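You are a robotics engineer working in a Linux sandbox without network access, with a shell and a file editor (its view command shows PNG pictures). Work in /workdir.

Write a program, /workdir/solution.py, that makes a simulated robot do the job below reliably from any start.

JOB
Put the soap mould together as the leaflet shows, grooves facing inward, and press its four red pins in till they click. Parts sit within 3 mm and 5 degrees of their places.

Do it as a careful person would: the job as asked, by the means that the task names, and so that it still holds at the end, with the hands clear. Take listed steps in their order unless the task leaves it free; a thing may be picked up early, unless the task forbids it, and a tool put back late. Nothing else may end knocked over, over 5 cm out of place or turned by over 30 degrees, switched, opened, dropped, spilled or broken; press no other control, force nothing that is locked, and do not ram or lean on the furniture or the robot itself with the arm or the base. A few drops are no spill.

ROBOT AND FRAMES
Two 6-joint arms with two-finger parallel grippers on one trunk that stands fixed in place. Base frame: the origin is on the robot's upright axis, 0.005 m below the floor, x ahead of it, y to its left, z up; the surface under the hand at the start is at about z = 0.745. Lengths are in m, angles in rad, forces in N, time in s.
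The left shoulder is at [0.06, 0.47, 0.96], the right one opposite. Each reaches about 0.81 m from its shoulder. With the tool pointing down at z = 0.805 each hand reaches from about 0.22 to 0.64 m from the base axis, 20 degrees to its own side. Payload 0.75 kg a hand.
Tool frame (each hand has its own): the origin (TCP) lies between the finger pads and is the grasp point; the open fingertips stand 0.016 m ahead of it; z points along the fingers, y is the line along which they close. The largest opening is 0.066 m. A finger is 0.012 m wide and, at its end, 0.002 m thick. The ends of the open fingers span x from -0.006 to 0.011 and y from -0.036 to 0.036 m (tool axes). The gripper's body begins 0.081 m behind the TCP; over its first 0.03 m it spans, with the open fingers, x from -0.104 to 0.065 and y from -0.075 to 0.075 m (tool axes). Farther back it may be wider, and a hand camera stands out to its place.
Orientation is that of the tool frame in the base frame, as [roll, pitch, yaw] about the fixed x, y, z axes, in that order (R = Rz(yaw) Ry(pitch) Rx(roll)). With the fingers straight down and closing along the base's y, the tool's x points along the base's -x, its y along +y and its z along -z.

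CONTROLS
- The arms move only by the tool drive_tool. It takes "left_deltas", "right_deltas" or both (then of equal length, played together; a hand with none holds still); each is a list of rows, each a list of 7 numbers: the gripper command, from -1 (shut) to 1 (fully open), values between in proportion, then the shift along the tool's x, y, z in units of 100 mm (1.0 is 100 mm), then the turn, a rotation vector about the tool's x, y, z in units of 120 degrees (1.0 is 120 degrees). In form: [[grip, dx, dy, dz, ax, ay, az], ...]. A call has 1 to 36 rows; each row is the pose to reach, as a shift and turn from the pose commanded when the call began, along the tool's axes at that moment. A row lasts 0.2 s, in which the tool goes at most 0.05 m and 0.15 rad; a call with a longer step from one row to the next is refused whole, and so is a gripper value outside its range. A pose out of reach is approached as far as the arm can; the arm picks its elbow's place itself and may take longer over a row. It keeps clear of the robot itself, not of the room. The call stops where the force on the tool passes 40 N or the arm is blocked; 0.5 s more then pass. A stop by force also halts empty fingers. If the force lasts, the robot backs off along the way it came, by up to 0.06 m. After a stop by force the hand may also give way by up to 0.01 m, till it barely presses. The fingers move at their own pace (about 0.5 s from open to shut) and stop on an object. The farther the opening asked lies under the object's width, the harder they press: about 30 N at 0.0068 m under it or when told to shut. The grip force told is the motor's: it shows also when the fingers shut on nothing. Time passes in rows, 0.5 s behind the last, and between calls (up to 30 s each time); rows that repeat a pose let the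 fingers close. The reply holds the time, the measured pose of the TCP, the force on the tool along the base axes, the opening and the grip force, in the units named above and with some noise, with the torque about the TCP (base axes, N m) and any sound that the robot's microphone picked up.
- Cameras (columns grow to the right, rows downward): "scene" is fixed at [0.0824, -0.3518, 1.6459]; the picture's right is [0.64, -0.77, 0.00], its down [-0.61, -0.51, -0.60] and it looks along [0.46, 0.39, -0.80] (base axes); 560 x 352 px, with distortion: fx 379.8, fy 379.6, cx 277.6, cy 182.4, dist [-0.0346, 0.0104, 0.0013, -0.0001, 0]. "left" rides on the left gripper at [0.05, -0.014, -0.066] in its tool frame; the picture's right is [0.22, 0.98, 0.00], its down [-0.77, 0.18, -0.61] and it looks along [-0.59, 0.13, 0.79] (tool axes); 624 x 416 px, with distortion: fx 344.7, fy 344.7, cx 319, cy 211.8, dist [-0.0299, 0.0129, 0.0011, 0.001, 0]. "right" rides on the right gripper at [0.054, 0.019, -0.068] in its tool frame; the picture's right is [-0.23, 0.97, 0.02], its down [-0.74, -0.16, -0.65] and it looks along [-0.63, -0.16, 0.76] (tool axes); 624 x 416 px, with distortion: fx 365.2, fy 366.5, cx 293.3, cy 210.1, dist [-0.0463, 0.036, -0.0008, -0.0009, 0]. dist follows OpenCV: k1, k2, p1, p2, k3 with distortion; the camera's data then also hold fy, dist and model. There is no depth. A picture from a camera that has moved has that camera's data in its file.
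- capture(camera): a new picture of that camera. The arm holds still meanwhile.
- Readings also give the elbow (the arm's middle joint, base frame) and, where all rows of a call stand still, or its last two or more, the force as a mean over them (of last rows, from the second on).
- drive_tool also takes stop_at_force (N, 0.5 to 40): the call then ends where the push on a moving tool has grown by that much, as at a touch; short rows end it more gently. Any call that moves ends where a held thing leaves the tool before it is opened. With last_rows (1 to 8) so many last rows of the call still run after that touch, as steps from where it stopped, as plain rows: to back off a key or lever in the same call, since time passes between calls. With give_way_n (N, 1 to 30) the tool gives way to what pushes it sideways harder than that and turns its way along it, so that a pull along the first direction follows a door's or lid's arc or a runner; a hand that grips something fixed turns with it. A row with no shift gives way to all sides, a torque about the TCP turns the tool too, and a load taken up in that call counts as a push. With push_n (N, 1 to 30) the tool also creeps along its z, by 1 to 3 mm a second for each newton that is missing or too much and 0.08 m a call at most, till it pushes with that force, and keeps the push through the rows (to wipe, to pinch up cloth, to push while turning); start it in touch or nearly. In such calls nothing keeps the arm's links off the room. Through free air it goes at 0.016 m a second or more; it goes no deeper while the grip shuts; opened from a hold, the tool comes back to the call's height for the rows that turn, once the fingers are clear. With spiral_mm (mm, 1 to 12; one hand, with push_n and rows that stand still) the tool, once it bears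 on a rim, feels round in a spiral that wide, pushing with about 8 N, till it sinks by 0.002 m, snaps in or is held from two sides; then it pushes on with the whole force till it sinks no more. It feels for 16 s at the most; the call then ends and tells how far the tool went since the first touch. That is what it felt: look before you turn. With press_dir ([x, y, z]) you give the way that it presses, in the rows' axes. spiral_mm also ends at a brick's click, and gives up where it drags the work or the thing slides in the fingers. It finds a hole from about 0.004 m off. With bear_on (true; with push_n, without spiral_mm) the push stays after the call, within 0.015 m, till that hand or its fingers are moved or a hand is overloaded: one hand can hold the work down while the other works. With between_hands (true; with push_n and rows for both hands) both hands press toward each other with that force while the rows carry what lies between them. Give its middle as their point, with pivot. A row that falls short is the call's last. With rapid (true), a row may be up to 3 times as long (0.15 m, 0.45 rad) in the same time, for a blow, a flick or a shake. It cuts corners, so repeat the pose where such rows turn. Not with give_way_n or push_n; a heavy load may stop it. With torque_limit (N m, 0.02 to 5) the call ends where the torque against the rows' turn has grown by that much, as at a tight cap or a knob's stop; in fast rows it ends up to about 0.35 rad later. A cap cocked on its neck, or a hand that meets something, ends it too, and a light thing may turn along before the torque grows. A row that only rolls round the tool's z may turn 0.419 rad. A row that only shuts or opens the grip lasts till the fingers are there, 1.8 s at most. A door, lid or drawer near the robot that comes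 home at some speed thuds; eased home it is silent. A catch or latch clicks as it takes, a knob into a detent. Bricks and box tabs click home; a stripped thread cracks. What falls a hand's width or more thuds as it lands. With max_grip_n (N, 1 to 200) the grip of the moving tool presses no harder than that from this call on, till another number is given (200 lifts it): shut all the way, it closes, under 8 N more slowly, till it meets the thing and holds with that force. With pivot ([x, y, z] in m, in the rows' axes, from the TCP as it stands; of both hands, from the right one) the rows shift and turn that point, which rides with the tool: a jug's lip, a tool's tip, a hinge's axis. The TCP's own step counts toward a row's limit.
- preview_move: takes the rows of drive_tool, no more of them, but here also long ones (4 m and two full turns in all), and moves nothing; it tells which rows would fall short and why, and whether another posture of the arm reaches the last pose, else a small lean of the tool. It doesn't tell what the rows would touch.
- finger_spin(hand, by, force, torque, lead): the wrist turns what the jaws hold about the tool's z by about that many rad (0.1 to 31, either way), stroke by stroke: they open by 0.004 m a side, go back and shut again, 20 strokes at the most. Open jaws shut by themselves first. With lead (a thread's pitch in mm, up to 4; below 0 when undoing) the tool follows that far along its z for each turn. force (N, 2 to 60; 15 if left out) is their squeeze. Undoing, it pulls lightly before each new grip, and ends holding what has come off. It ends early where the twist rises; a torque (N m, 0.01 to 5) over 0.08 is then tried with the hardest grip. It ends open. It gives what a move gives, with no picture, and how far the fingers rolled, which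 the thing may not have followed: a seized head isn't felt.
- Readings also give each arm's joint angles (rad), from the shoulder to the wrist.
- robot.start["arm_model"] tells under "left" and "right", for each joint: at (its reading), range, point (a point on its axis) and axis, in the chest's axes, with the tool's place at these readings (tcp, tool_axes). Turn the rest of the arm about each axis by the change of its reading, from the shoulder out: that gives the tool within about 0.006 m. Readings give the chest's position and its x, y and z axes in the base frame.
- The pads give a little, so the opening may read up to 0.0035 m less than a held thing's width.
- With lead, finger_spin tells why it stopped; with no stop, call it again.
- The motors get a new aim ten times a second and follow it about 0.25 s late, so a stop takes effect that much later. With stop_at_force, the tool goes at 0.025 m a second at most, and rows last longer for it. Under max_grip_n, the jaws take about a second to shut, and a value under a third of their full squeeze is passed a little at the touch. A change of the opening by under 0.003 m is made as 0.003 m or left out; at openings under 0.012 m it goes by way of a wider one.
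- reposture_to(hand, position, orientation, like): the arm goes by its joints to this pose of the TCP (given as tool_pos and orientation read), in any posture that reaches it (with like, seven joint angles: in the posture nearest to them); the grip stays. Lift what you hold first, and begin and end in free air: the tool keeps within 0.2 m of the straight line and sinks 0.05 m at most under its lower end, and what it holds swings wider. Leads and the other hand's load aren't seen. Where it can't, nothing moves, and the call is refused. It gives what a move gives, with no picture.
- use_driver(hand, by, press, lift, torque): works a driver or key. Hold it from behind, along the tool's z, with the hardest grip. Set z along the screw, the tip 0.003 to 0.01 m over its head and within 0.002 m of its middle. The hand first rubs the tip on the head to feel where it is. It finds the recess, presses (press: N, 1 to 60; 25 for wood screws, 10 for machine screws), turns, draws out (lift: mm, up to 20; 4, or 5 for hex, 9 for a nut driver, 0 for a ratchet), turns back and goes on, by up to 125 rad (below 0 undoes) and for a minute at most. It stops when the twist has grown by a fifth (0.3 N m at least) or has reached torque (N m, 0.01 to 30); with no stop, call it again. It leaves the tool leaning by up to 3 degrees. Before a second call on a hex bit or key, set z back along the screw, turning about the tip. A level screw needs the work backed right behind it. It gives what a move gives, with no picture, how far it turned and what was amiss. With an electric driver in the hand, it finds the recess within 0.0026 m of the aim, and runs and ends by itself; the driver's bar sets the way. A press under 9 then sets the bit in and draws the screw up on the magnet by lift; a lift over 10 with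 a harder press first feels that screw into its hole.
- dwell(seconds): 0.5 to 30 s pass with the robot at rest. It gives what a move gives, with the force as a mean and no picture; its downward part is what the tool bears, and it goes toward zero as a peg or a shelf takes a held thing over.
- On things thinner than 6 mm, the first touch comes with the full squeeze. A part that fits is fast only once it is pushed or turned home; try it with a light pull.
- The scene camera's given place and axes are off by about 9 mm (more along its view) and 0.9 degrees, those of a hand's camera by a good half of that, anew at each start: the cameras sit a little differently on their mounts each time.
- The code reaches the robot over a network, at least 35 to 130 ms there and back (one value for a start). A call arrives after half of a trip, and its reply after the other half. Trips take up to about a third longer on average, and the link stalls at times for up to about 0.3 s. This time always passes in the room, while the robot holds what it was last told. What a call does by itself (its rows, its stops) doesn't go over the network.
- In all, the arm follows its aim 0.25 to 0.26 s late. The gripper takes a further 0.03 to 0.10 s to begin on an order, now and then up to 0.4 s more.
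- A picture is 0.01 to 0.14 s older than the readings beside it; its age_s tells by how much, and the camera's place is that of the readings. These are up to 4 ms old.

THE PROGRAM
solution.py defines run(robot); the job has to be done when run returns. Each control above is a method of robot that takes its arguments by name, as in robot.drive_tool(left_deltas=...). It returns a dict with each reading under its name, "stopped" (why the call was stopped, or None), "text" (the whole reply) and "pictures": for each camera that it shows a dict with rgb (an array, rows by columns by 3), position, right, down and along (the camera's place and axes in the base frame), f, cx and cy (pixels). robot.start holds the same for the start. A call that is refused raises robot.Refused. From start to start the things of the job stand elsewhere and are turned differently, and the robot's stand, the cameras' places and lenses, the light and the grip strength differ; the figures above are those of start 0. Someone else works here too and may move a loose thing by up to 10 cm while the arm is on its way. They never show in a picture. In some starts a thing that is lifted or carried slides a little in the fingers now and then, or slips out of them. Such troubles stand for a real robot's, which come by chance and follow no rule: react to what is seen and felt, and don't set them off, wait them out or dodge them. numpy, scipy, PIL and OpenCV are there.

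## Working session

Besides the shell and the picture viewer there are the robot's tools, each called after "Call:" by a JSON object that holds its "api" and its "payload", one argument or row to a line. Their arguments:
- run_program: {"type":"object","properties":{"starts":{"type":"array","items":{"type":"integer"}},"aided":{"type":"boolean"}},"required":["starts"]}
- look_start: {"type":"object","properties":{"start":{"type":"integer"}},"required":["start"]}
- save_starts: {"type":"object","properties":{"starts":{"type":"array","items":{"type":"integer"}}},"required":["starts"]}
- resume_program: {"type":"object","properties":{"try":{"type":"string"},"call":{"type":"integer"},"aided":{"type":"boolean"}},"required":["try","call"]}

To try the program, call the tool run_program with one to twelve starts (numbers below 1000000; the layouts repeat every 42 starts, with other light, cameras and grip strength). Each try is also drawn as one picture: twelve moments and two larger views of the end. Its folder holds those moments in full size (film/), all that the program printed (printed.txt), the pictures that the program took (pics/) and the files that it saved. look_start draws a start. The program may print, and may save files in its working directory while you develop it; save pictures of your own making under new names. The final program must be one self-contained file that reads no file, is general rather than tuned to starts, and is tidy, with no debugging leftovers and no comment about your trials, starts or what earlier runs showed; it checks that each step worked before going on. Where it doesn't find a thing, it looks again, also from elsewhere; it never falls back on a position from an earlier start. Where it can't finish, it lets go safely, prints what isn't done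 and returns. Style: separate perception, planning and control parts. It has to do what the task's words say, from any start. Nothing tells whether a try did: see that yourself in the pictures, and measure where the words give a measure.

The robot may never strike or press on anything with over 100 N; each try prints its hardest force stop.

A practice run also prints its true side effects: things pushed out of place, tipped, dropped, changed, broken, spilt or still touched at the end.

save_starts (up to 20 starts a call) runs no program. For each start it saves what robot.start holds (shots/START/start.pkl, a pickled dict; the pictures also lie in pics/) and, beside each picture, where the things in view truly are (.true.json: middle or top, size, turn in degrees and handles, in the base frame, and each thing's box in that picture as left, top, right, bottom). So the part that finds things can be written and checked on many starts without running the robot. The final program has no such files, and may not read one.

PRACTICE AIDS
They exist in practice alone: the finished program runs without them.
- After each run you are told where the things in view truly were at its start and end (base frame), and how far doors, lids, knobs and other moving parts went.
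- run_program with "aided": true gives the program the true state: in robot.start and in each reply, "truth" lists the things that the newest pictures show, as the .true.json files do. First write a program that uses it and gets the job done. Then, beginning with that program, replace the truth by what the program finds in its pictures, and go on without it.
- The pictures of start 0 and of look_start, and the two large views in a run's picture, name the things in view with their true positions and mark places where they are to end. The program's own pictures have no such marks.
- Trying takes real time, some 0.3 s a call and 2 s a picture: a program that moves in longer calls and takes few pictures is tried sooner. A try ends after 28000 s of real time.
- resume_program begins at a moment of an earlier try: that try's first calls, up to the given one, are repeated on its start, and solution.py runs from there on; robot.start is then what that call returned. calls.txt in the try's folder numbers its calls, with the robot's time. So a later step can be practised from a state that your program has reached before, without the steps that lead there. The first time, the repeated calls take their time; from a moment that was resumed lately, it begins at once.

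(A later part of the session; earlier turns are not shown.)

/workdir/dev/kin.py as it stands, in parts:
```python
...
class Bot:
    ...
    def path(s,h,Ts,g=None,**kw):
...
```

Call:
{"api": "run_program", "payload": {
  "starts": [32,33,34,35,36,37,38,39,40,41],
  "aided": false
}}

```text
start 32: the program ran to its end; ended at 1476 s after 1235 calls; force stops 0; side effects: none; picture: runs/045_start32/film.png
truly, at the start (base frame, m): long mould wall middle [0.484, 0.491, 0.752], turned 24.0 degrees; short mould wall middle [0.458, 0.369, 0.752], turned -177.0 degrees; long mould wall middle [0.445, 0.285, 0.752], turned -3.0 degrees; short mould wall middle [0.639, 0.427, 0.752], turned 12.0 degrees; long divider middle [0.615, -0.177, 0.758], turned 175.0 degrees; long divider middle [0.612, -0.206, 0.758], turned 175.0 degrees; short divider middle [0.61, -0.235, 0.758], turned 175.0 degrees; short divider middle [0.608, -0.264, 0.758], turned 175.0 degrees; short divider middle [0.605, -0.292, 0.758], turned 175.0 degrees; short divider middle [0.603, -0.321, 0.758], turned 175.0 degrees; locking pin middle [0.435, 0.235, 0.738], turned 119.0 degrees; locking pin middle [0.371, -0.108, 0.738], turned 92.0 degrees; locking pin middle [0.452, -0.24, 0.738], turned 26.0 degrees; locking pin middle [0.593, 0.25, 0.738], turned 20.0 degrees; pin block middle [0.364, 0.032, 0.748], turned -84.0 degrees; mould base middle [0.528, 0.05, 0.741], turned -84.0 degrees
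truly, at the end (base frame, m): long mould wall middle [0.611, 0.06, 0.769], turned 96.0 degrees; short mould wall middle [0.541, -0.063, 0.769], turned 6.0 degrees; long mould wall middle [0.446, 0.042, 0.769], turned -84.0 degrees; short mould wall middle [0.515, 0.164, 0.769], turned -174.0 degrees; long divider middle [0.503, 0.048, 0.771], turned -84.0 degrees; long divider middle [0.554, 0.054, 0.771], turned -84.0 degrees; short divider middle [0.521, 0.115, 0.771], turned 6.0 degrees; short divider middle [0.535, -0.014, 0.771], turned -174.0 degrees; short divider middle [0.531, 0.03, 0.771], turned -174.0 degrees; short divider middle [0.526, 0.072, 0.771], turned 6.0 degrees; locking pin middle [0.597, 0.173, 0.773], turned 101.0 degrees; locking pin middle [0.458, -0.073, 0.773], turned 180.0 degrees; locking pin middle [0.623, -0.054, 0.773], turned -140.0 degrees; locking pin middle [0.433, 0.155, 0.773], turned 85.0 degrees; divider holder middle [0.609, -0.249, 0.74], turned -97.0 degrees
The mould is put together and its pins are pressed home.

start 33: the program ran to its end; ended at 1399 s after 1055 calls; force stops 0; side effects: none; picture: runs/045_start33/film.png
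truly, at the start (base frame, m): long mould wall middle [0.36, 0.393, 0.752], turned 26.0 degrees; short mould wall middle [0.421, 0.103, 0.752], turned -2.0 degrees; long mould wall middle [0.498, 0.175, 0.752], turned 179.0 degrees; short mould wall middle [0.375, 0.28, 0.752], turned -10.0 degrees; long divider middle [0.406, -0.303, 0.759], turned -172.0 degrees; long divider middle [0.425, -0.33, 0.759], turned -173.0 degrees; short divider middle [0.414, -0.361, 0.759], turned -172.0 degrees; short divider middle [0.418, -0.39, 0.759], turned -172.0 degrees; short divider middle [0.422, -0.419, 0.759], turned -172.0 degrees; short divider middle [0.426, -0.447, 0.759], turned -172.0 degrees; locking pin middle [0.254, -0.205, 0.738], turned -66.0 degrees; locking pin middle [0.367, -0.248, 0.739], turned 39.0 degrees; locking pin middle [0.224, -0.303, 0.739], turned 140.0 degrees; pin block middle [0.248, -0.074, 0.747], turned -93.0 degrees; mould base middle [0.413, -0.083, 0.742], turned -93.0 degrees; divider holder middle [0.416, -0.375, 0.741], turned -82.0 degrees
truly, at the end (base frame, m): long mould wall middle [0.497, -0.086, 0.77], turned 87.0 degrees; short mould wall middle [0.407, -0.198, 0.77], turned -3.0 degrees; long mould wall middle [0.33, -0.079, 0.77], turned -93.0 degrees; short mould wall middle [0.419, 0.033, 0.77], turned 177.0 degrees; long divider middle [0.388, -0.081, 0.772], turned 87.0 degrees; long divider middle [0.439, -0.084, 0.772], turned -93.0 degrees; short divider middle [0.415, -0.06, 0.772], turned 177.0 degrees; short divider middle [0.412, -0.104, 0.772], turned 177.0 degrees; short divider middle [0.417, -0.017, 0.772], turned -3.0 degrees; short divider middle [0.41, -0.148, 0.772], turned 177.0 degrees; locking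 pin middle [0.336, 0.037, 0.774], turned -16.0 degrees; locking pin middle [0.49, -0.202, 0.774], turned 154.0 degrees; locking pin middle [0.502, 0.028, 0.774], turned 158.0 degrees; locking pin middle [0.324, -0.194, 0.774], turned -41.0 degrees; divider holder middle [0.416, -0.375, 0.741], turned -83.0 degrees; pin block middle [0.248, -0.074, 0.747], turned -93.0 degrees
The mould is put together and its pins are pressed home.

start 34: the program ran to its end; ended at 2098 s after 1425 calls; force stops 0; side effects: none; picture: runs/045_start34/film.png
truly, at the start (base frame, m): long mould wall middle [0.466, 0.562, 0.754], turned 22.0 degrees; short mould wall middle [0.498, 0.37, 0.754], turned 15.0 degrees; long mould wall middle [0.444, 0.457, 0.754], turned 5.0 degrees; short mould wall middle [0.475, 0.313, 0.754], turned 4.0 degrees; long divider middle [0.581, -0.059, 0.76], turned -157.0 degrees; long divider middle [0.593, -0.086, 0.76], turned -157.0 degrees; short divider middle [0.604, -0.112, 0.76], turned -157.0 degrees; short divider middle [0.615, -0.139, 0.76], turned -157.0 degrees; short divider middle [0.626, -0.166, 0.76], turned -157.0 degrees; short divider middle [0.638, -0.193, 0.76], turned -157.0 degrees; locking pin middle [0.304, 0.036, 0.74], turned 159.0 degrees; locking pin middle [0.36, -0.041, 0.74], turned 152.0 degrees; locking pin middle [0.293, 0.33, 0.74], turned 158.0 degrees; locking pin middle [0.452, -0.169, 0.74], turned 154.0 degrees; pin block middle [0.329, 0.105, 0.749], turned -81.0 degrees; mould base middle [0.51, 0.13, 0.744], turned -79.0 degrees
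truly, at the end (base frame, m): long mould wall middle [0.428, 0.113, 0.771], turned -79.0 degrees; short mould wall middle [0.533, 0.016, 0.771], turned 11.0 degrees; long mould wall middle [0.593, 0.145, 0.771], turned 101.0 degrees; short mould wall middle [0.488, 0.242, 0.771], turned -169.0 degrees; long divider middle [0.486, 0.124, 0.774], turned -79.0 degrees; long divider middle [0.536, 0.134, 0.774], turned -79.0 degrees; short divider middle [0.498, 0.193, 0.774], turned 11.0 degrees; short divider middle [0.523, 0.065, 0.774], turned 11.0 degrees; short divider middle [0.507, 0.151, 0.774], turned 11.0 degrees; short divider middle [0.516, 0.107, 0.774], turned 11.0 degrees; locking pin middle [0.57, 0.259, 0.776], turned 23.0 degrees; locking pin middle [0.406, 0.226, 0.776], turned -112.0 degrees; locking pin middle [0.614, 0.032, 0.776], turned 127.0 degrees; locking pin middle [0.451, 0.0, 0.776], turned -135.0 degrees; pin block middle [0.329, 0.105, 0.749], turned -81.0 degrees
Setback: the pin is not where it was.
Setback: the short divider is not where it was.
Setback: the short divider is not where it was.
The mould is put together and its pins are pressed home.

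start 35: the program ran to its end; ended at 1636 s after 1153 calls; force stops 0; side effects: none; picture: runs/045_start35/film.png
truly, at the start (base frame, m): long mould wall middle [0.538, 0.555, 0.758], turned 132.0 degrees; short mould wall middle [0.454, 0.431, 0.758], turned 16.0 degrees; long mould wall middle [0.451, 0.369, 0.758], turned 11.0 degrees; short mould wall middle [0.432, 0.287, 0.758], turned -167.0 degrees; long divider middle [0.542, -0.109, 0.764], turned 14.0 degrees; long divider middle [0.549, -0.137, 0.764], turned -166.0 degrees; short divider middle [0.556, -0.166, 0.764], turned -166.0 degrees; short divider middle [0.563, -0.194, 0.764], turned -166.0 degrees; short divider middle [0.57, -0.223, 0.764], turned -166.0 degrees; short divider middle [0.577, -0.251, 0.764], turned -166.0 degrees; locking pin middle [0.328, 0.062, 0.744], turned 154.0 degrees; locking pin middle [0.4, -0.054, 0.744], turned -174.0 degrees; locking pin middle [0.401, -0.173, 0.744], turned -150.0 degrees; locking pin middle [0.438, -0.076, 0.744], turned 108.0 degrees; pin block middle [0.356, 0.077, 0.754], turned -77.0 degrees; mould base middle [0.516, 0.115, 0.748], turned -77.0 degrees
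truly, at the end (base frame, m): long mould wall middle [0.599, 0.134, 0.776], turned 103.0 degrees; short mould wall middle [0.543, 0.001, 0.776], turned 13.0 degrees; long mould wall middle [0.435, 0.095, 0.776], turned -77.0 degrees; short mould wall middle [0.49, 0.228, 0.776], turned -167.0 degrees; long divider middle [0.543, 0.12, 0.778], turned 103.0 degrees; long divider middle [0.492, 0.108, 0.778], turned -77.0 degrees; short divider middle [0.533, 0.05, 0.778], turned 13.0 degrees; short divider middle [0.502, 0.179, 0.778], turned 13.0 degrees; short divider middle [0.512, 0.136, 0.778], turned 13.0 degrees; short divider middle [0.522, 0.093, 0.778], turned 13.0 degrees; locking pin middle [0.571, 0.247, 0.78], turned 109.0 degrees; locking pin middle [0.408, 0.209, 0.78], turned 95.0 degrees; locking pin middle [0.625, 0.021, 0.78], turned -126.0 degrees; locking pin middle [0.461, -0.018, 0.78], turned -81.0 degrees; pin block middle [0.379, 0.098, 0.754], turned -77.0 degrees; divider holder middle [0.559, -0.179, 0.746], turned -78.0 degrees
The mould is put together and its pins are pressed home.

start 36: the program ran to its end; ended at 1559 s after 1131 calls; force stops 0; side effects: none; picture: runs/045_start36/film.png
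truly, at the start (base frame, m): long mould wall middle [0.577, 0.212, 0.761], turned -7.0 degrees; short mould wall middle [0.521, 0.288, 0.761], turned 1.0 degrees; long mould wall middle [0.575, 0.331, 0.761], turned -9.0 degrees; short mould wall middle [0.621, 0.445, 0.761], turned -65.0 degrees; long divider middle [0.529, -0.213, 0.767], turned 170.0 degrees; long divider middle [0.524, -0.241, 0.767], turned 170.0 degrees; short divider middle [0.519, -0.27, 0.767], turned 170.0 degrees; short divider middle [0.514, -0.299, 0.767], turned 170.0 degrees; short divider middle [0.509, -0.327, 0.767], turned 170.0 degrees; short divider middle [0.503, -0.356, 0.767], turned 169.0 degrees; locking pin middle [0.33, 0.126, 0.747], turned 126.0 degrees; locking pin middle [0.352, -0.153, 0.747], turned 153.0 degrees; locking pin middle [0.277, -0.111, 0.746], turned -120.0 degrees; locking pin middle [0.371, 0.202, 0.747], turned -104.0 degrees; pin block middle [0.343, 0.032, 0.756], turned -103.0 degrees; mould base middle [0.511, 0.025, 0.75], turned -100.0 degrees
truly, at the end (base frame, m): long mould wall middle [0.428, 0.039, 0.778], turned -100.0 degrees; short mould wall middle [0.49, -0.089, 0.778], turned -10.0 degrees; long mould wall middle [0.593, 0.01, 0.778], turned 80.0 degrees; short mould wall middle [0.531, 0.139, 0.778], turned 170.0 degrees; long divider middle [0.486, 0.029, 0.781], turned -100.0 degrees; long divider middle [0.536, 0.02, 0.781], turned -100.0 degrees; short divider middle [0.499, -0.04, 0.781], turned 170.0 degrees; short divider middle [0.515, 0.046, 0.781], turned -10.0 degrees; short divider middle [0.523, 0.089, 0.781], turned -10.0 degrees; short divider middle [0.507, 0.002, 0.781], turned 170.0 degrees; locking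 pin middle [0.449, 0.154, 0.783], turned 152.0 degrees; locking pin middle [0.572, -0.104, 0.783], turned -135.0 degrees; locking pin middle [0.407, -0.074, 0.783], turned -180.0 degrees; locking pin middle [0.613, 0.124, 0.783], turned 165.0 degrees; divider holder middle [0.516, -0.284, 0.749], turned -100.0 degrees
Setback: the right arm finds no free way.
The mould is put together and its pins are pressed home.

start 37: the program ran to its end; ended at 1636 s after 1286 calls; force stops 0; side effects: none; picture: runs/045_start37/film.png
truly, at the start (base frame, m): long mould wall middle [0.435, 0.265, 0.753], turned -6.0 degrees; short mould wall middle [0.574, 0.37, 0.753], turned -11.0 degrees; long mould wall middle [0.592, 0.294, 0.753], turned -9.0 degrees; short mould wall middle [0.528, 0.447, 0.753], turned -158.0 degrees; long divider middle [0.544, -0.234, 0.759], turned -43.0 degrees; long divider middle [0.524, -0.256, 0.759], turned 137.0 degrees; short divider middle [0.504, -0.277, 0.759], turned 137.0 degrees; short divider middle [0.484, -0.298, 0.759], turned 137.0 degrees; short divider middle [0.464, -0.319, 0.759], turned 137.0 degrees; short divider middle [0.444, -0.341, 0.759], turned 137.0 degrees; locking pin middle [0.335, 0.22, 0.739], turned 64.0 degrees; locking pin middle [0.39, 0.373, 0.739], turned 36.0 degrees; locking pin middle [0.337, 0.164, 0.739], turned 143.0 degrees; locking pin middle [0.315, -0.178, 0.739], turned -96.0 degrees; pin block middle [0.319, 0.062, 0.749], turned -95.0 degrees; mould base middle [0.518, 0.07, 0.743], turned -90.0 degrees
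truly, at the end (base frame, m): long mould wall middle [0.602, 0.07, 0.77], turned 90.0 degrees; short mould wall middle [0.519, 0.185, 0.77], turned 180.0 degrees; long mould wall middle [0.435, 0.07, 0.77], turned -90.0 degrees; short mould wall middle [0.518, -0.046, 0.77], turned 0.0 degrees; long divider middle [0.493, 0.07, 0.773], turned 90.0 degrees; long divider middle [0.545, 0.07, 0.773], turned 90.0 degrees; short divider middle [0.52, 0.135, 0.773], turned 0.0 degrees; short divider middle [0.519, 0.092, 0.773], turned 0.0 degrees; short divider middle [0.518, 0.004, 0.773], turned 0.0 degrees; short divider middle [0.519, 0.048, 0.773], turned 180.0 degrees; locking pin middle [0.435, 0.186, 0.775], turned 57.0 degrees; locking pin middle [0.434, -0.045, 0.775], turned 155.0 degrees; locking pin middle [0.602, 0.185, 0.775], turned 132.0 degrees; locking pin middle [0.601, -0.046, 0.775], turned -123.0 degrees; divider holder middle [0.494, -0.288, 0.741], turned -133.0 degrees
Setback: the right arm cannot reach that far.
The mould is put together and its pins are pressed home.

start 38: the program ran to its end; ended at 1794 s after 1207 calls; force stops 1, the hardest at 43 N; side effects: none; picture: runs/045_start38/film.png
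truly, at the start (base frame, m): long mould wall middle [0.467, 0.332, 0.756], turned 8.0 degrees; short mould wall middle [0.39, 0.424, 0.756], turned 14.0 degrees; long mould wall middle [0.403, 0.38, 0.756], turned 6.0 degrees; short mould wall middle [0.341, 0.463, 0.756], turned -176.0 degrees; long divider middle [0.413, -0.084, 0.762], turned 176.0 degrees; long divider middle [0.412, -0.111, 0.762], turned 176.0 degrees; short divider middle [0.41, -0.139, 0.762], turned 176.0 degrees; short divider middle [0.408, -0.167, 0.762], turned 176.0 degrees; short divider middle [0.406, -0.195, 0.762], turned 176.0 degrees; short divider middle [0.404, -0.222, 0.762], turned 176.0 degrees; locking pin middle [0.281, 0.314, 0.742], turned 123.0 degrees; locking pin middle [0.216, 0.259, 0.742], turned 76.0 degrees; locking pin middle [0.263, -0.07, 0.742], turned 135.0 degrees; locking pin middle [0.266, -0.146, 0.742], turned -11.0 degrees; divider holder middle [0.409, -0.153, 0.744], turned -94.0 degrees; mould base middle [0.397, 0.124, 0.746], turned -87.0 degrees
truly, at the end (base frame, m): long mould wall middle [0.478, 0.129, 0.772], turned 93.0 degrees; short mould wall middle [0.393, 0.235, 0.772], turned -177.0 degrees; long mould wall middle [0.318, 0.121, 0.772], turned -87.0 degrees; short mould wall middle [0.403, 0.015, 0.772], turned 3.0 degrees; long divider middle [0.423, 0.125, 0.775], turned 93.0 degrees; long divider middle [0.374, 0.123, 0.775], turned -87.0 degrees; short divider middle [0.402, 0.062, 0.775], turned -177.0 degrees; short divider middle [0.395, 0.187, 0.775], turned -177.0 degrees; short divider middle [0.398, 0.145, 0.775], turned 3.0 degrees; short divider middle [0.452, -0.299, 0.76], turned -31.0 degrees; locking pin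 middle [0.472, 0.238, 0.776], turned -143.0 degrees; locking pin middle [0.313, 0.231, 0.777], turned -76.0 degrees; locking pin middle [0.483, 0.018, 0.777], turned -46.0 degrees; locking pin middle [0.324, 0.01, 0.777], turned -75.0 degrees; divider holder middle [0.36, -0.324, 0.744], turned -121.0 degrees; mould base middle [0.398, 0.124, 0.746], turned -87.0 degrees
Setback: the right arm finds no free way.
Setback: the pin slipped out of the left hand.
Setback: the left hand fell short.
Setback: the short divider cannot be made out in the right hand.
Setback: the short divider cannot be made out in the right hand.
Setback: the short divider cannot be made out in the right hand.
Setback: the short divider cannot be made out in the right hand.
Setback: the short divider cannot be made out in the right hand.
Setback: the short divider cannot be made out in the right hand.
Setback: the short divider cannot be made out in the right hand.
Setback: the short divider cannot be made out in the right hand.
Not done: 1 of the short dividers are not in place.

start 39: the program ran to its end; ended at 1495 s after 1098 calls; force stops 0; side effects: none; picture: runs/045_start39/film.png
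truly, at the start (base frame, m): long mould wall middle [0.467, 0.255, 0.757], turned -2.0 degrees; short mould wall middle [0.568, 0.364, 0.757], turned 9.0 degrees; long mould wall middle [0.516, 0.303, 0.757], turned 3.0 degrees; short mould wall middle [0.516, 0.476, 0.757], turned 145.0 degrees; long divider middle [0.522, -0.158, 0.763], turned 170.0 degrees; long divider middle [0.517, -0.186, 0.763], turned 170.0 degrees; short divider middle [0.512, -0.214, 0.763], turned 170.0 degrees; short divider middle [0.508, -0.242, 0.763], turned 170.0 degrees; short divider middle [0.503, -0.27, 0.763], turned 170.0 degrees; short divider middle [0.498, -0.299, 0.763], turned 170.0 degrees; locking pin middle [0.361, 0.388, 0.744], turned -159.0 degrees; locking pin middle [0.343, -0.034, 0.744], turned 162.0 degrees; locking pin middle [0.371, -0.23, 0.744], turned -171.0 degrees; locking pin middle [0.289, 0.118, 0.744], turned 151.0 degrees; pin block middle [0.34, 0.101, 0.752], turned -107.0 degrees; mould base middle [0.537, 0.057, 0.747], turned -94.0 degrees
truly, at the end (base frame, m): long mould wall middle [0.588, 0.069, 0.774], turned 94.0 degrees; short mould wall middle [0.498, 0.175, 0.774], turned -175.0 degrees; long mould wall middle [0.425, 0.056, 0.774], turned -86.0 degrees; short mould wall middle [0.515, -0.05, 0.774], turned 4.0 degrees; long divider middle [0.532, 0.064, 0.777], turned -86.0 degrees; long divider middle [0.482, 0.06, 0.777], turned -86.0 degrees; short divider middle [0.502, 0.126, 0.777], turned 5.0 degrees; short divider middle [0.512, -0.001, 0.777], turned -175.0 degrees; short divider middle [0.505, 0.084, 0.777], turned 5.0 degrees; short divider middle [0.509, 0.041, 0.777], turned -175.0 degrees; locking pin middle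 [0.579, 0.181, 0.779], turned 99.0 degrees; locking pin middle [0.416, 0.169, 0.779], turned 67.0 degrees; locking pin middle [0.433, -0.056, 0.779], turned 164.0 degrees; locking pin middle [0.596, -0.044, 0.779], turned -120.0 degrees; divider holder middle [0.51, -0.229, 0.746], turned -100.0 degrees; pin block middle [0.34, 0.101, 0.752], turned -107.0 degrees
The mould is put together and its pins are pressed home.

start 40: the program ran to its end; ended at 1357 s after 978 calls; force stops 0; side effects: none; picture: runs/045_start40/film.png
truly, at the start (base frame, m): long mould wall middle [0.411, 0.151, 0.761], turned -170.0 degrees; short mould wall middle [0.42, 0.282, 0.761], turned 16.0 degrees; long mould wall middle [0.41, 0.2, 0.761], turned 10.0 degrees; short mould wall middle [0.347, 0.412, 0.761], turned -122.0 degrees; long divider middle [0.519, -0.264, 0.767], turned -178.0 degrees; long divider middle [0.532, -0.291, 0.767], turned -178.0 degrees; short divider middle [0.521, -0.32, 0.767], turned -178.0 degrees; short divider middle [0.522, -0.348, 0.767], turned -178.0 degrees; short divider middle [0.523, -0.376, 0.767], turned 2.0 degrees; short divider middle [0.524, -0.404, 0.767], turned -178.0 degrees; locking pin middle [0.266, -0.135, 0.747], turned 154.0 degrees; locking pin middle [0.326, -0.183, 0.747], turned 176.0 degrees; locking pin middle [0.325, -0.011, 0.747], turned 26.0 degrees; locking pin middle [0.347, -0.278, 0.747], turned 131.0 degrees; divider holder middle [0.522, -0.334, 0.749], turned -88.0 degrees; pin block middle [0.296, -0.051, 0.756], turned -85.0 degrees
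truly, at the end (base frame, m): long mould wall middle [0.541, -0.03, 0.777], turned 95.0 degrees; short mould wall middle [0.452, 0.074, 0.777], turned -175.0 degrees; long mould wall middle [0.381, -0.044, 0.777], turned -85.0 degrees; short mould wall middle [0.47, -0.148, 0.777], turned 5.0 degrees; long divider middle [0.486, -0.035, 0.78], turned -85.0 degrees; long divider middle [0.437, -0.039, 0.78], turned -85.0 degrees; short divider middle [0.466, -0.1, 0.78], turned 5.0 degrees; short divider middle [0.463, -0.058, 0.78], turned 4.0 degrees; short divider middle [0.457, 0.026, 0.78], turned -175.0 degrees; short divider middle [0.46, -0.016, 0.78], turned 5.0 degrees; locking pin middle [0.55, -0.142, 0.782], turned -172.0 degrees; locking pin middle [0.371, 0.066, 0.782], turned -22.0 degrees; locking pin middle [0.531, 0.08, 0.782], turned 82.0 degrees; locking pin middle [0.39, -0.155, 0.782], turned 159.0 degrees; divider holder middle [0.522, -0.334, 0.749], turned -89.0 degrees
The mould is put together and its pins are pressed home.

start 41: the program ran to its end; ended at 1386 s after 1145 calls; force stops 0; side effects: none; picture: runs/045_start41/film.png
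truly, at the start (base frame, m): long mould wall middle [0.455, 0.397, 0.761], turned 30.0 degrees; short mould wall middle [0.503, 0.263, 0.761], turned 10.0 degrees; long mould wall middle [0.469, 0.217, 0.761], turned 13.0 degrees; short mould wall middle [0.491, 0.311, 0.761], turned 7.0 degrees; long divider middle [0.474, -0.286, 0.767], turned -145.0 degrees; long divider middle [0.491, -0.31, 0.767], turned -145.0 degrees; short divider middle [0.507, -0.333, 0.767], turned -145.0 degrees; short divider middle [0.523, -0.357, 0.767], turned -145.0 degrees; short divider middle [0.54, -0.38, 0.767], turned -145.0 degrees; short divider middle [0.556, -0.404, 0.767], turned -145.0 degrees; locking pin middle [0.271, 0.252, 0.747], turned -166.0 degrees; locking pin middle [0.346, -0.249, 0.747], turned -141.0 degrees; locking pin middle [0.357, 0.154, 0.747], turned 82.0 degrees; locking pin middle [0.331, -0.334, 0.747], turned -80.0 degrees; pin block middle [0.292, -0.036, 0.756], turned -86.0 degrees; mould base middle [0.457, -0.025, 0.751], turned -86.0 degrees
truly, at the end (base frame, m): long mould wall middle [0.539, -0.019, 0.778], turned 94.0 degrees; short mould wall middle [0.449, 0.089, 0.778], turned -176.0 degrees; long mould wall middle [0.375, -0.03, 0.778], turned -86.0 degrees; short mould wall middle [0.465, -0.138, 0.778], turned 4.0 degrees; long divider middle [0.483, -0.022, 0.78], turned 94.0 degrees; long divider middle [0.432, -0.026, 0.78], turned 94.0 degrees; short divider middle [0.456, -0.003, 0.78], turned 4.0 degrees; short divider middle [0.459, -0.046, 0.78], turned 4.0 degrees; short divider middle [0.462, -0.089, 0.78], turned -176.0 degrees; short divider middle [0.453, 0.04, 0.78], turned -176.0 degrees; locking pin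 middle [0.367, 0.083, 0.782], turned 39.0 degrees; locking pin middle [0.547, -0.132, 0.782], turned -111.0 degrees; locking pin middle [0.531, 0.095, 0.782], turned 108.0 degrees; locking pin middle [0.383, -0.144, 0.782], turned 148.0 degrees; divider holder middle [0.515, -0.344, 0.749], turned -56.0 degrees
The mould is put together and its pins are pressed home.
```

```bash
cd /workdir; cp solution.py tmp/solution_045.py; rm -rf src_045; cp -r src src_045; ls runs/045_start38 runs/045_start38/film; ls runs/045_start38/pics | tail -70 | tr '\n' ' '; tail -130 runs/045_start38/calls.txt | cut -c1-110 | head -20
```

```text
runs/045_start38:
calls.txt
film
film.png
pics
printed.txt
solution.py

runs/045_start38/film:
00_0s.png
01_47s.png
02_93s.png
03_185s.png
04_272s.png
05_424s.png
06_599s.png
07_871s.png
08_1037s.png
09_1286s.png
10_1502s.png
11_1794s.png
875_right.json 875_right.png 889_left.json 889_left.png 890_right.json 890_right.png 892_right.json 892_right.png 894_right.json 894_right.png 903_left.json 903_left.png 904_right.json 904_right.png 907_left.json 907_left.png 908_right.json 908_right.png 914_left.json 914_left.png 915_right.json 915_right.png 922_left.json 922_left.png 923_right.json 923_right.png 926_left.json 926_left.png 927_right.json 927_right.png 929_left.json 929_left.png 930_right.json 930_right.png 940_left.json 940_left.png 941_right.json 941_right.png 944_left.json 944_left.png 945_right.json 945_right.png 953_left.json 953_left.png 954_right.json 954_right.png 961_left.json 961_left.png 962_right.json 962_right.png 967_left.json 967_left.png 968_right.json 968_right.png 972_left.json 972_left.png 973_right.json 973_right.png 982_left.json 982_left.png 983_right.json 983_right.png 986_left.json 986_left.png 987_right.json 987_right.png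 991_left.json 991_left.png 992_right.json 992_right.png 1078 1508.9 s drive_tool
1079 1509.8 s drive_tool
1080 1509.9 s capture
1081 1510.0 s capture
1082 1511.2 s drive_tool
1083 1512.0 s drive_tool
1084 1512.0 s capture
1085 1512.1 s capture
1086 1513.2 s drive_tool
1087 1513.9 s drive_tool
1088 1514.7 s drive_tool
1089 1515.4 s drive_tool
1090 1515.5 s capture
1091 1515.5 s capture
1092 1516.8 s drive_tool
1093 1518.0 s drive_tool
1094 1518.9 s drive_tool
1095 1519.7 s drive_tool
1096 1520.4 s drive_tool
1097 1521.8 s drive_tool
```

View /workdir/runs/045_start38/film.png

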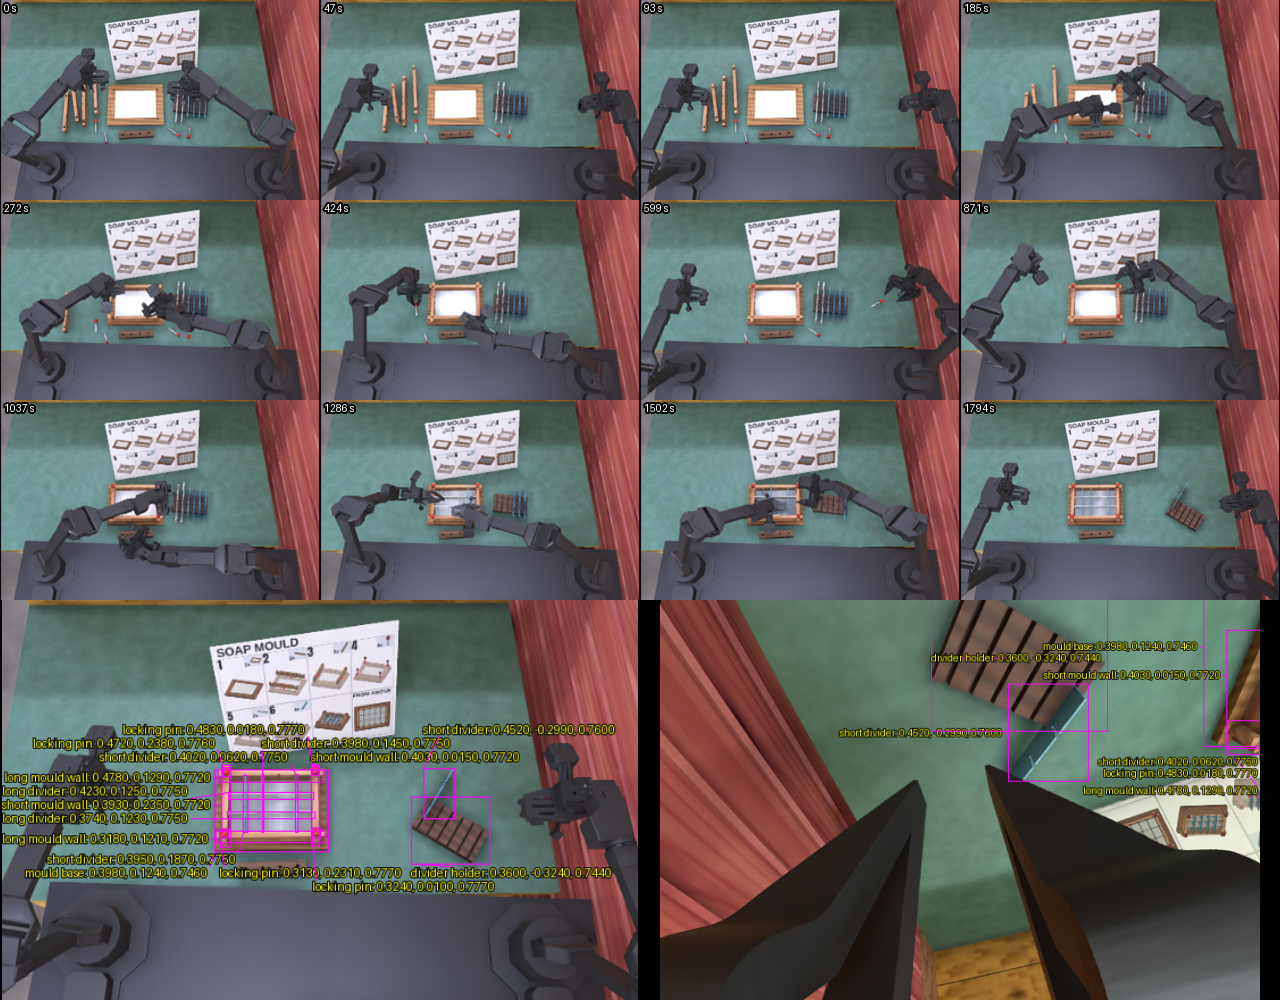

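```bash
cd /workdir; export OPENBLAS_NUM_THREADS=1; cat > tmp/m.py <<'EOF'
import sys,glob,os,cv2,numpy as np
d,a,b=sys.argv[1],int(sys.argv[2]),int(sys.argv[3]);cols=int(sys.argv[4]) if len(sys.argv)>4 else 4
F=sorted((int(os.path.basename(f).split('_')[0]),f) for f in glob.glob(f'runs/{d}/pics/*.png'))
F=[(c,f) for c,f in F if a<=c<=b][:20];w=1600//cols;h=w*2//3;ims=[]
for c,f in F:
    im=cv2.resize(cv2.imread(f),(w,h),interpolation=cv2.INTER_AREA);cv2.putText(im,os.path.basename(f)[:-4],(4,20),0,.6,(0,255,255),2);ims.append(im)
while len(ims)%cols:ims.append(ims[0]*0)
cv2.imwrite('tmp/a.png',np.vstack([np.hstack(ims[i:i+cols]) for i in range(0,len(ims),cols)]))
EOF
python tmp/m.py 045_start38 1098 1150; awk '$1>=1097' runs/045_start38/calls.txt | cut -c1-60 | awk '{printf "%s:%s:%s ", $1,$2,substr($4,1,1)}'
```

```text
1097:1521.8:d 1098:1523.7:d 1099:1524.9:d 1100:1524.9:c 1101:1525.0:c 1102:1529.2:d 1103:1529.3:c 1104:1533.9:d 1105:1534.0:c 1106:1536.3:d 1107:1538.3:d 1108:1539.1:d 1109:1540.4:d 1110:1542.4:d 1111:1548.7:d 1112:1552.5:d 1113:1560.4:d 1114:1560.4:c 1115:1560.5:c 1116:1570.6:d 1117:1574.2:d 1118:1574.2:c 1119:1576.7:d 1120:1576.7:c 1121:1579.1:d 1122:1579.1:c 1123:1586.7:d 1124:1591.3:d 1125:1591.4:c 1126:1591.4:c 1127:1598.7:d 1128:1598.8:c 1129:1601.2:d 1130:1601.3:c 1131:1604.5:d 1132:1604.5:c 1133:1612.3:d 1134:1620.5:d 1135:1622.8:d 1136:1622.9:c 1137:1622.9:c 1138:1633.2:d 1139:1634.6:d 1140:1634.6:c 1141:1636.6:d 1142:1636.6:c 1143:1639.8:d 1144:1640.0:c 1145:1648.3:d 1146:1653.0:d 1147:1653.0:c 1148:1653.1:c 1149:1658.3:d 1150:1658.3:c 1151:1660.0:d 1152:1660.0:c 1153:1661.8:d 1154:1661.9:c 1155:1668.9:d 1156:1671.4:d 1157:1671.4:c 1158:1671.5:c 1159:1676.7:d 1160:1676.7:c 1161:1679.0:d 1162:1679.0:c 1163:1681.0:d 1164:1681.0:c 1165:1688.2:d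 1166:1696.3:d 1167:1700.1:d 1168:1700.2:c 1169:1700.2:c 1170:1710.5:d 1171:1714.3:d 1172:1714.3:c 1173:1716.2:d 1174:1716.3:c 1175:1720.4:d 1176:1720.5:c 1177:1727.9:d 1178:1734.0:d 1179:1734.1:c 1180:1734.1:c 1181:1740.6:d 1182:1740.6:c 1183:1743.9:d 1184:1743.9:c 1185:1746.3:d 1186:1746.4:c 1187:1753.9:d 1188:1756.5:d 1189:1756.6:c 1190:1756.6:c 1191:1767.2:d 1192:1770.4:d 1193:1770.4:c 1194:1775.4:d 1195:1777.4:d 1196:1778.6:d 1197:1779.6:d 1198:1780.5:d 1199:1781.5:d 1200:1782.5:d 1201:1783.4:d 1202:1784.3:d 1203:1785.3:d 1204:1786.6:d 1205:1788.4:d 1206:1791.8:d 1207:1794.3:d 
```

View /workdir/tmp/a.png

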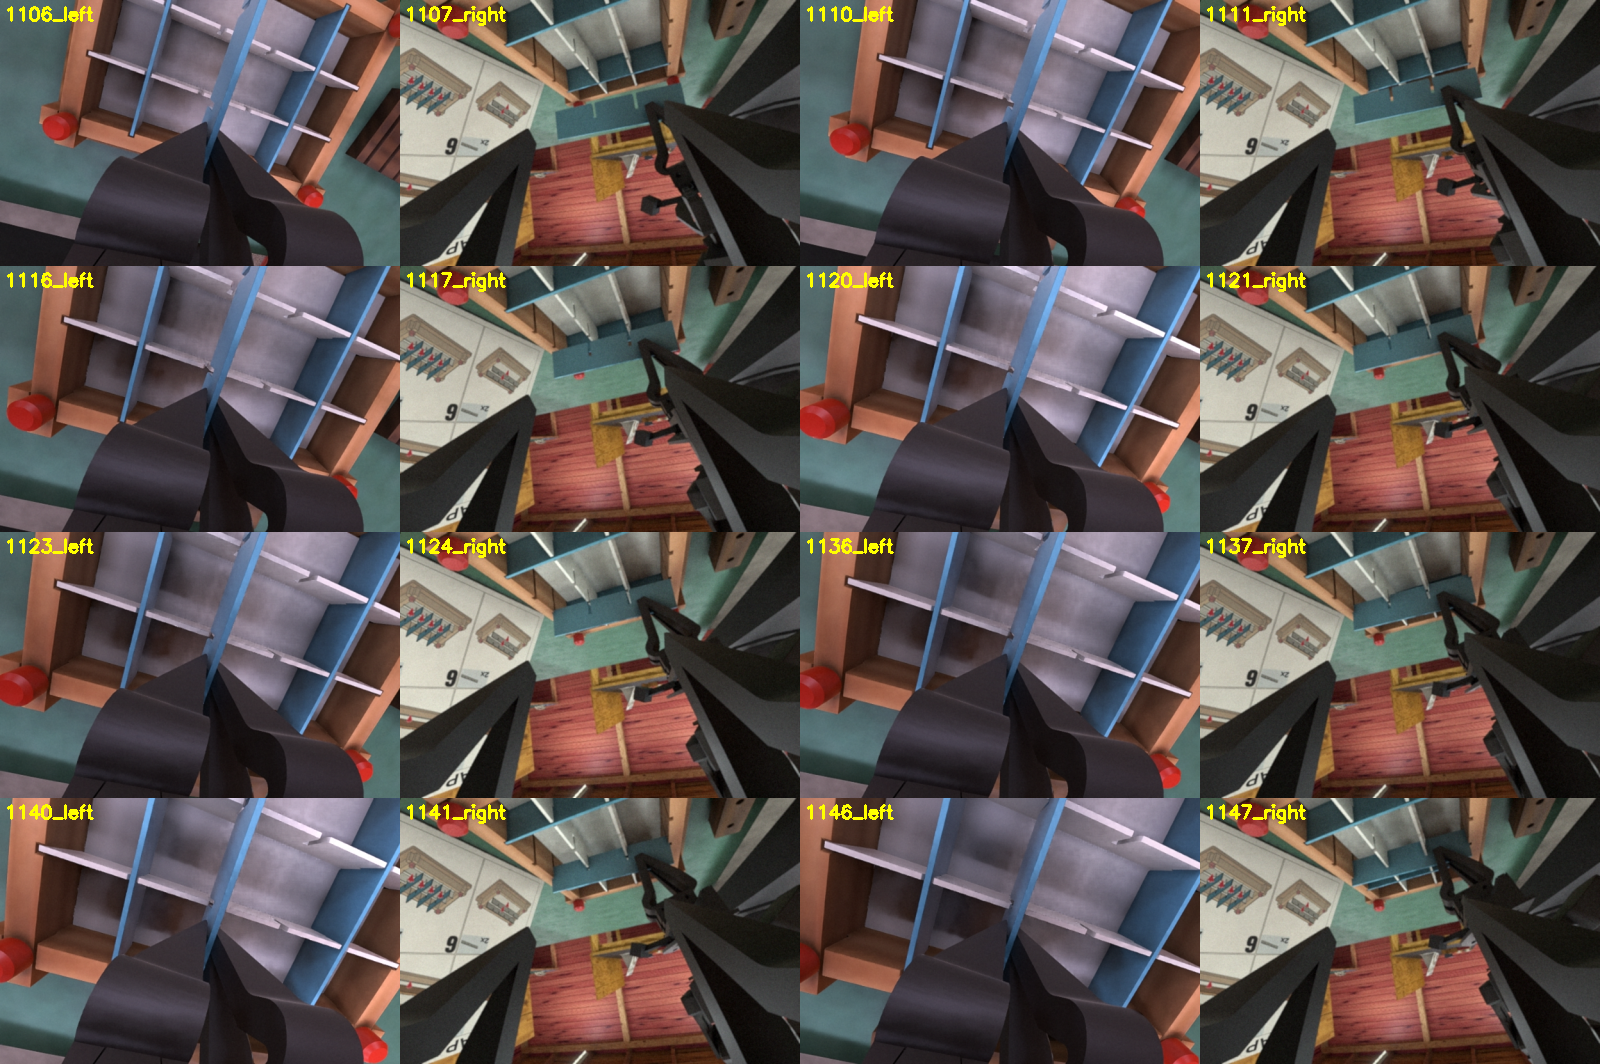

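```bash
cd /workdir; python tmp/m.py 045_start38 1158 1196
```

```text
(no output)
```

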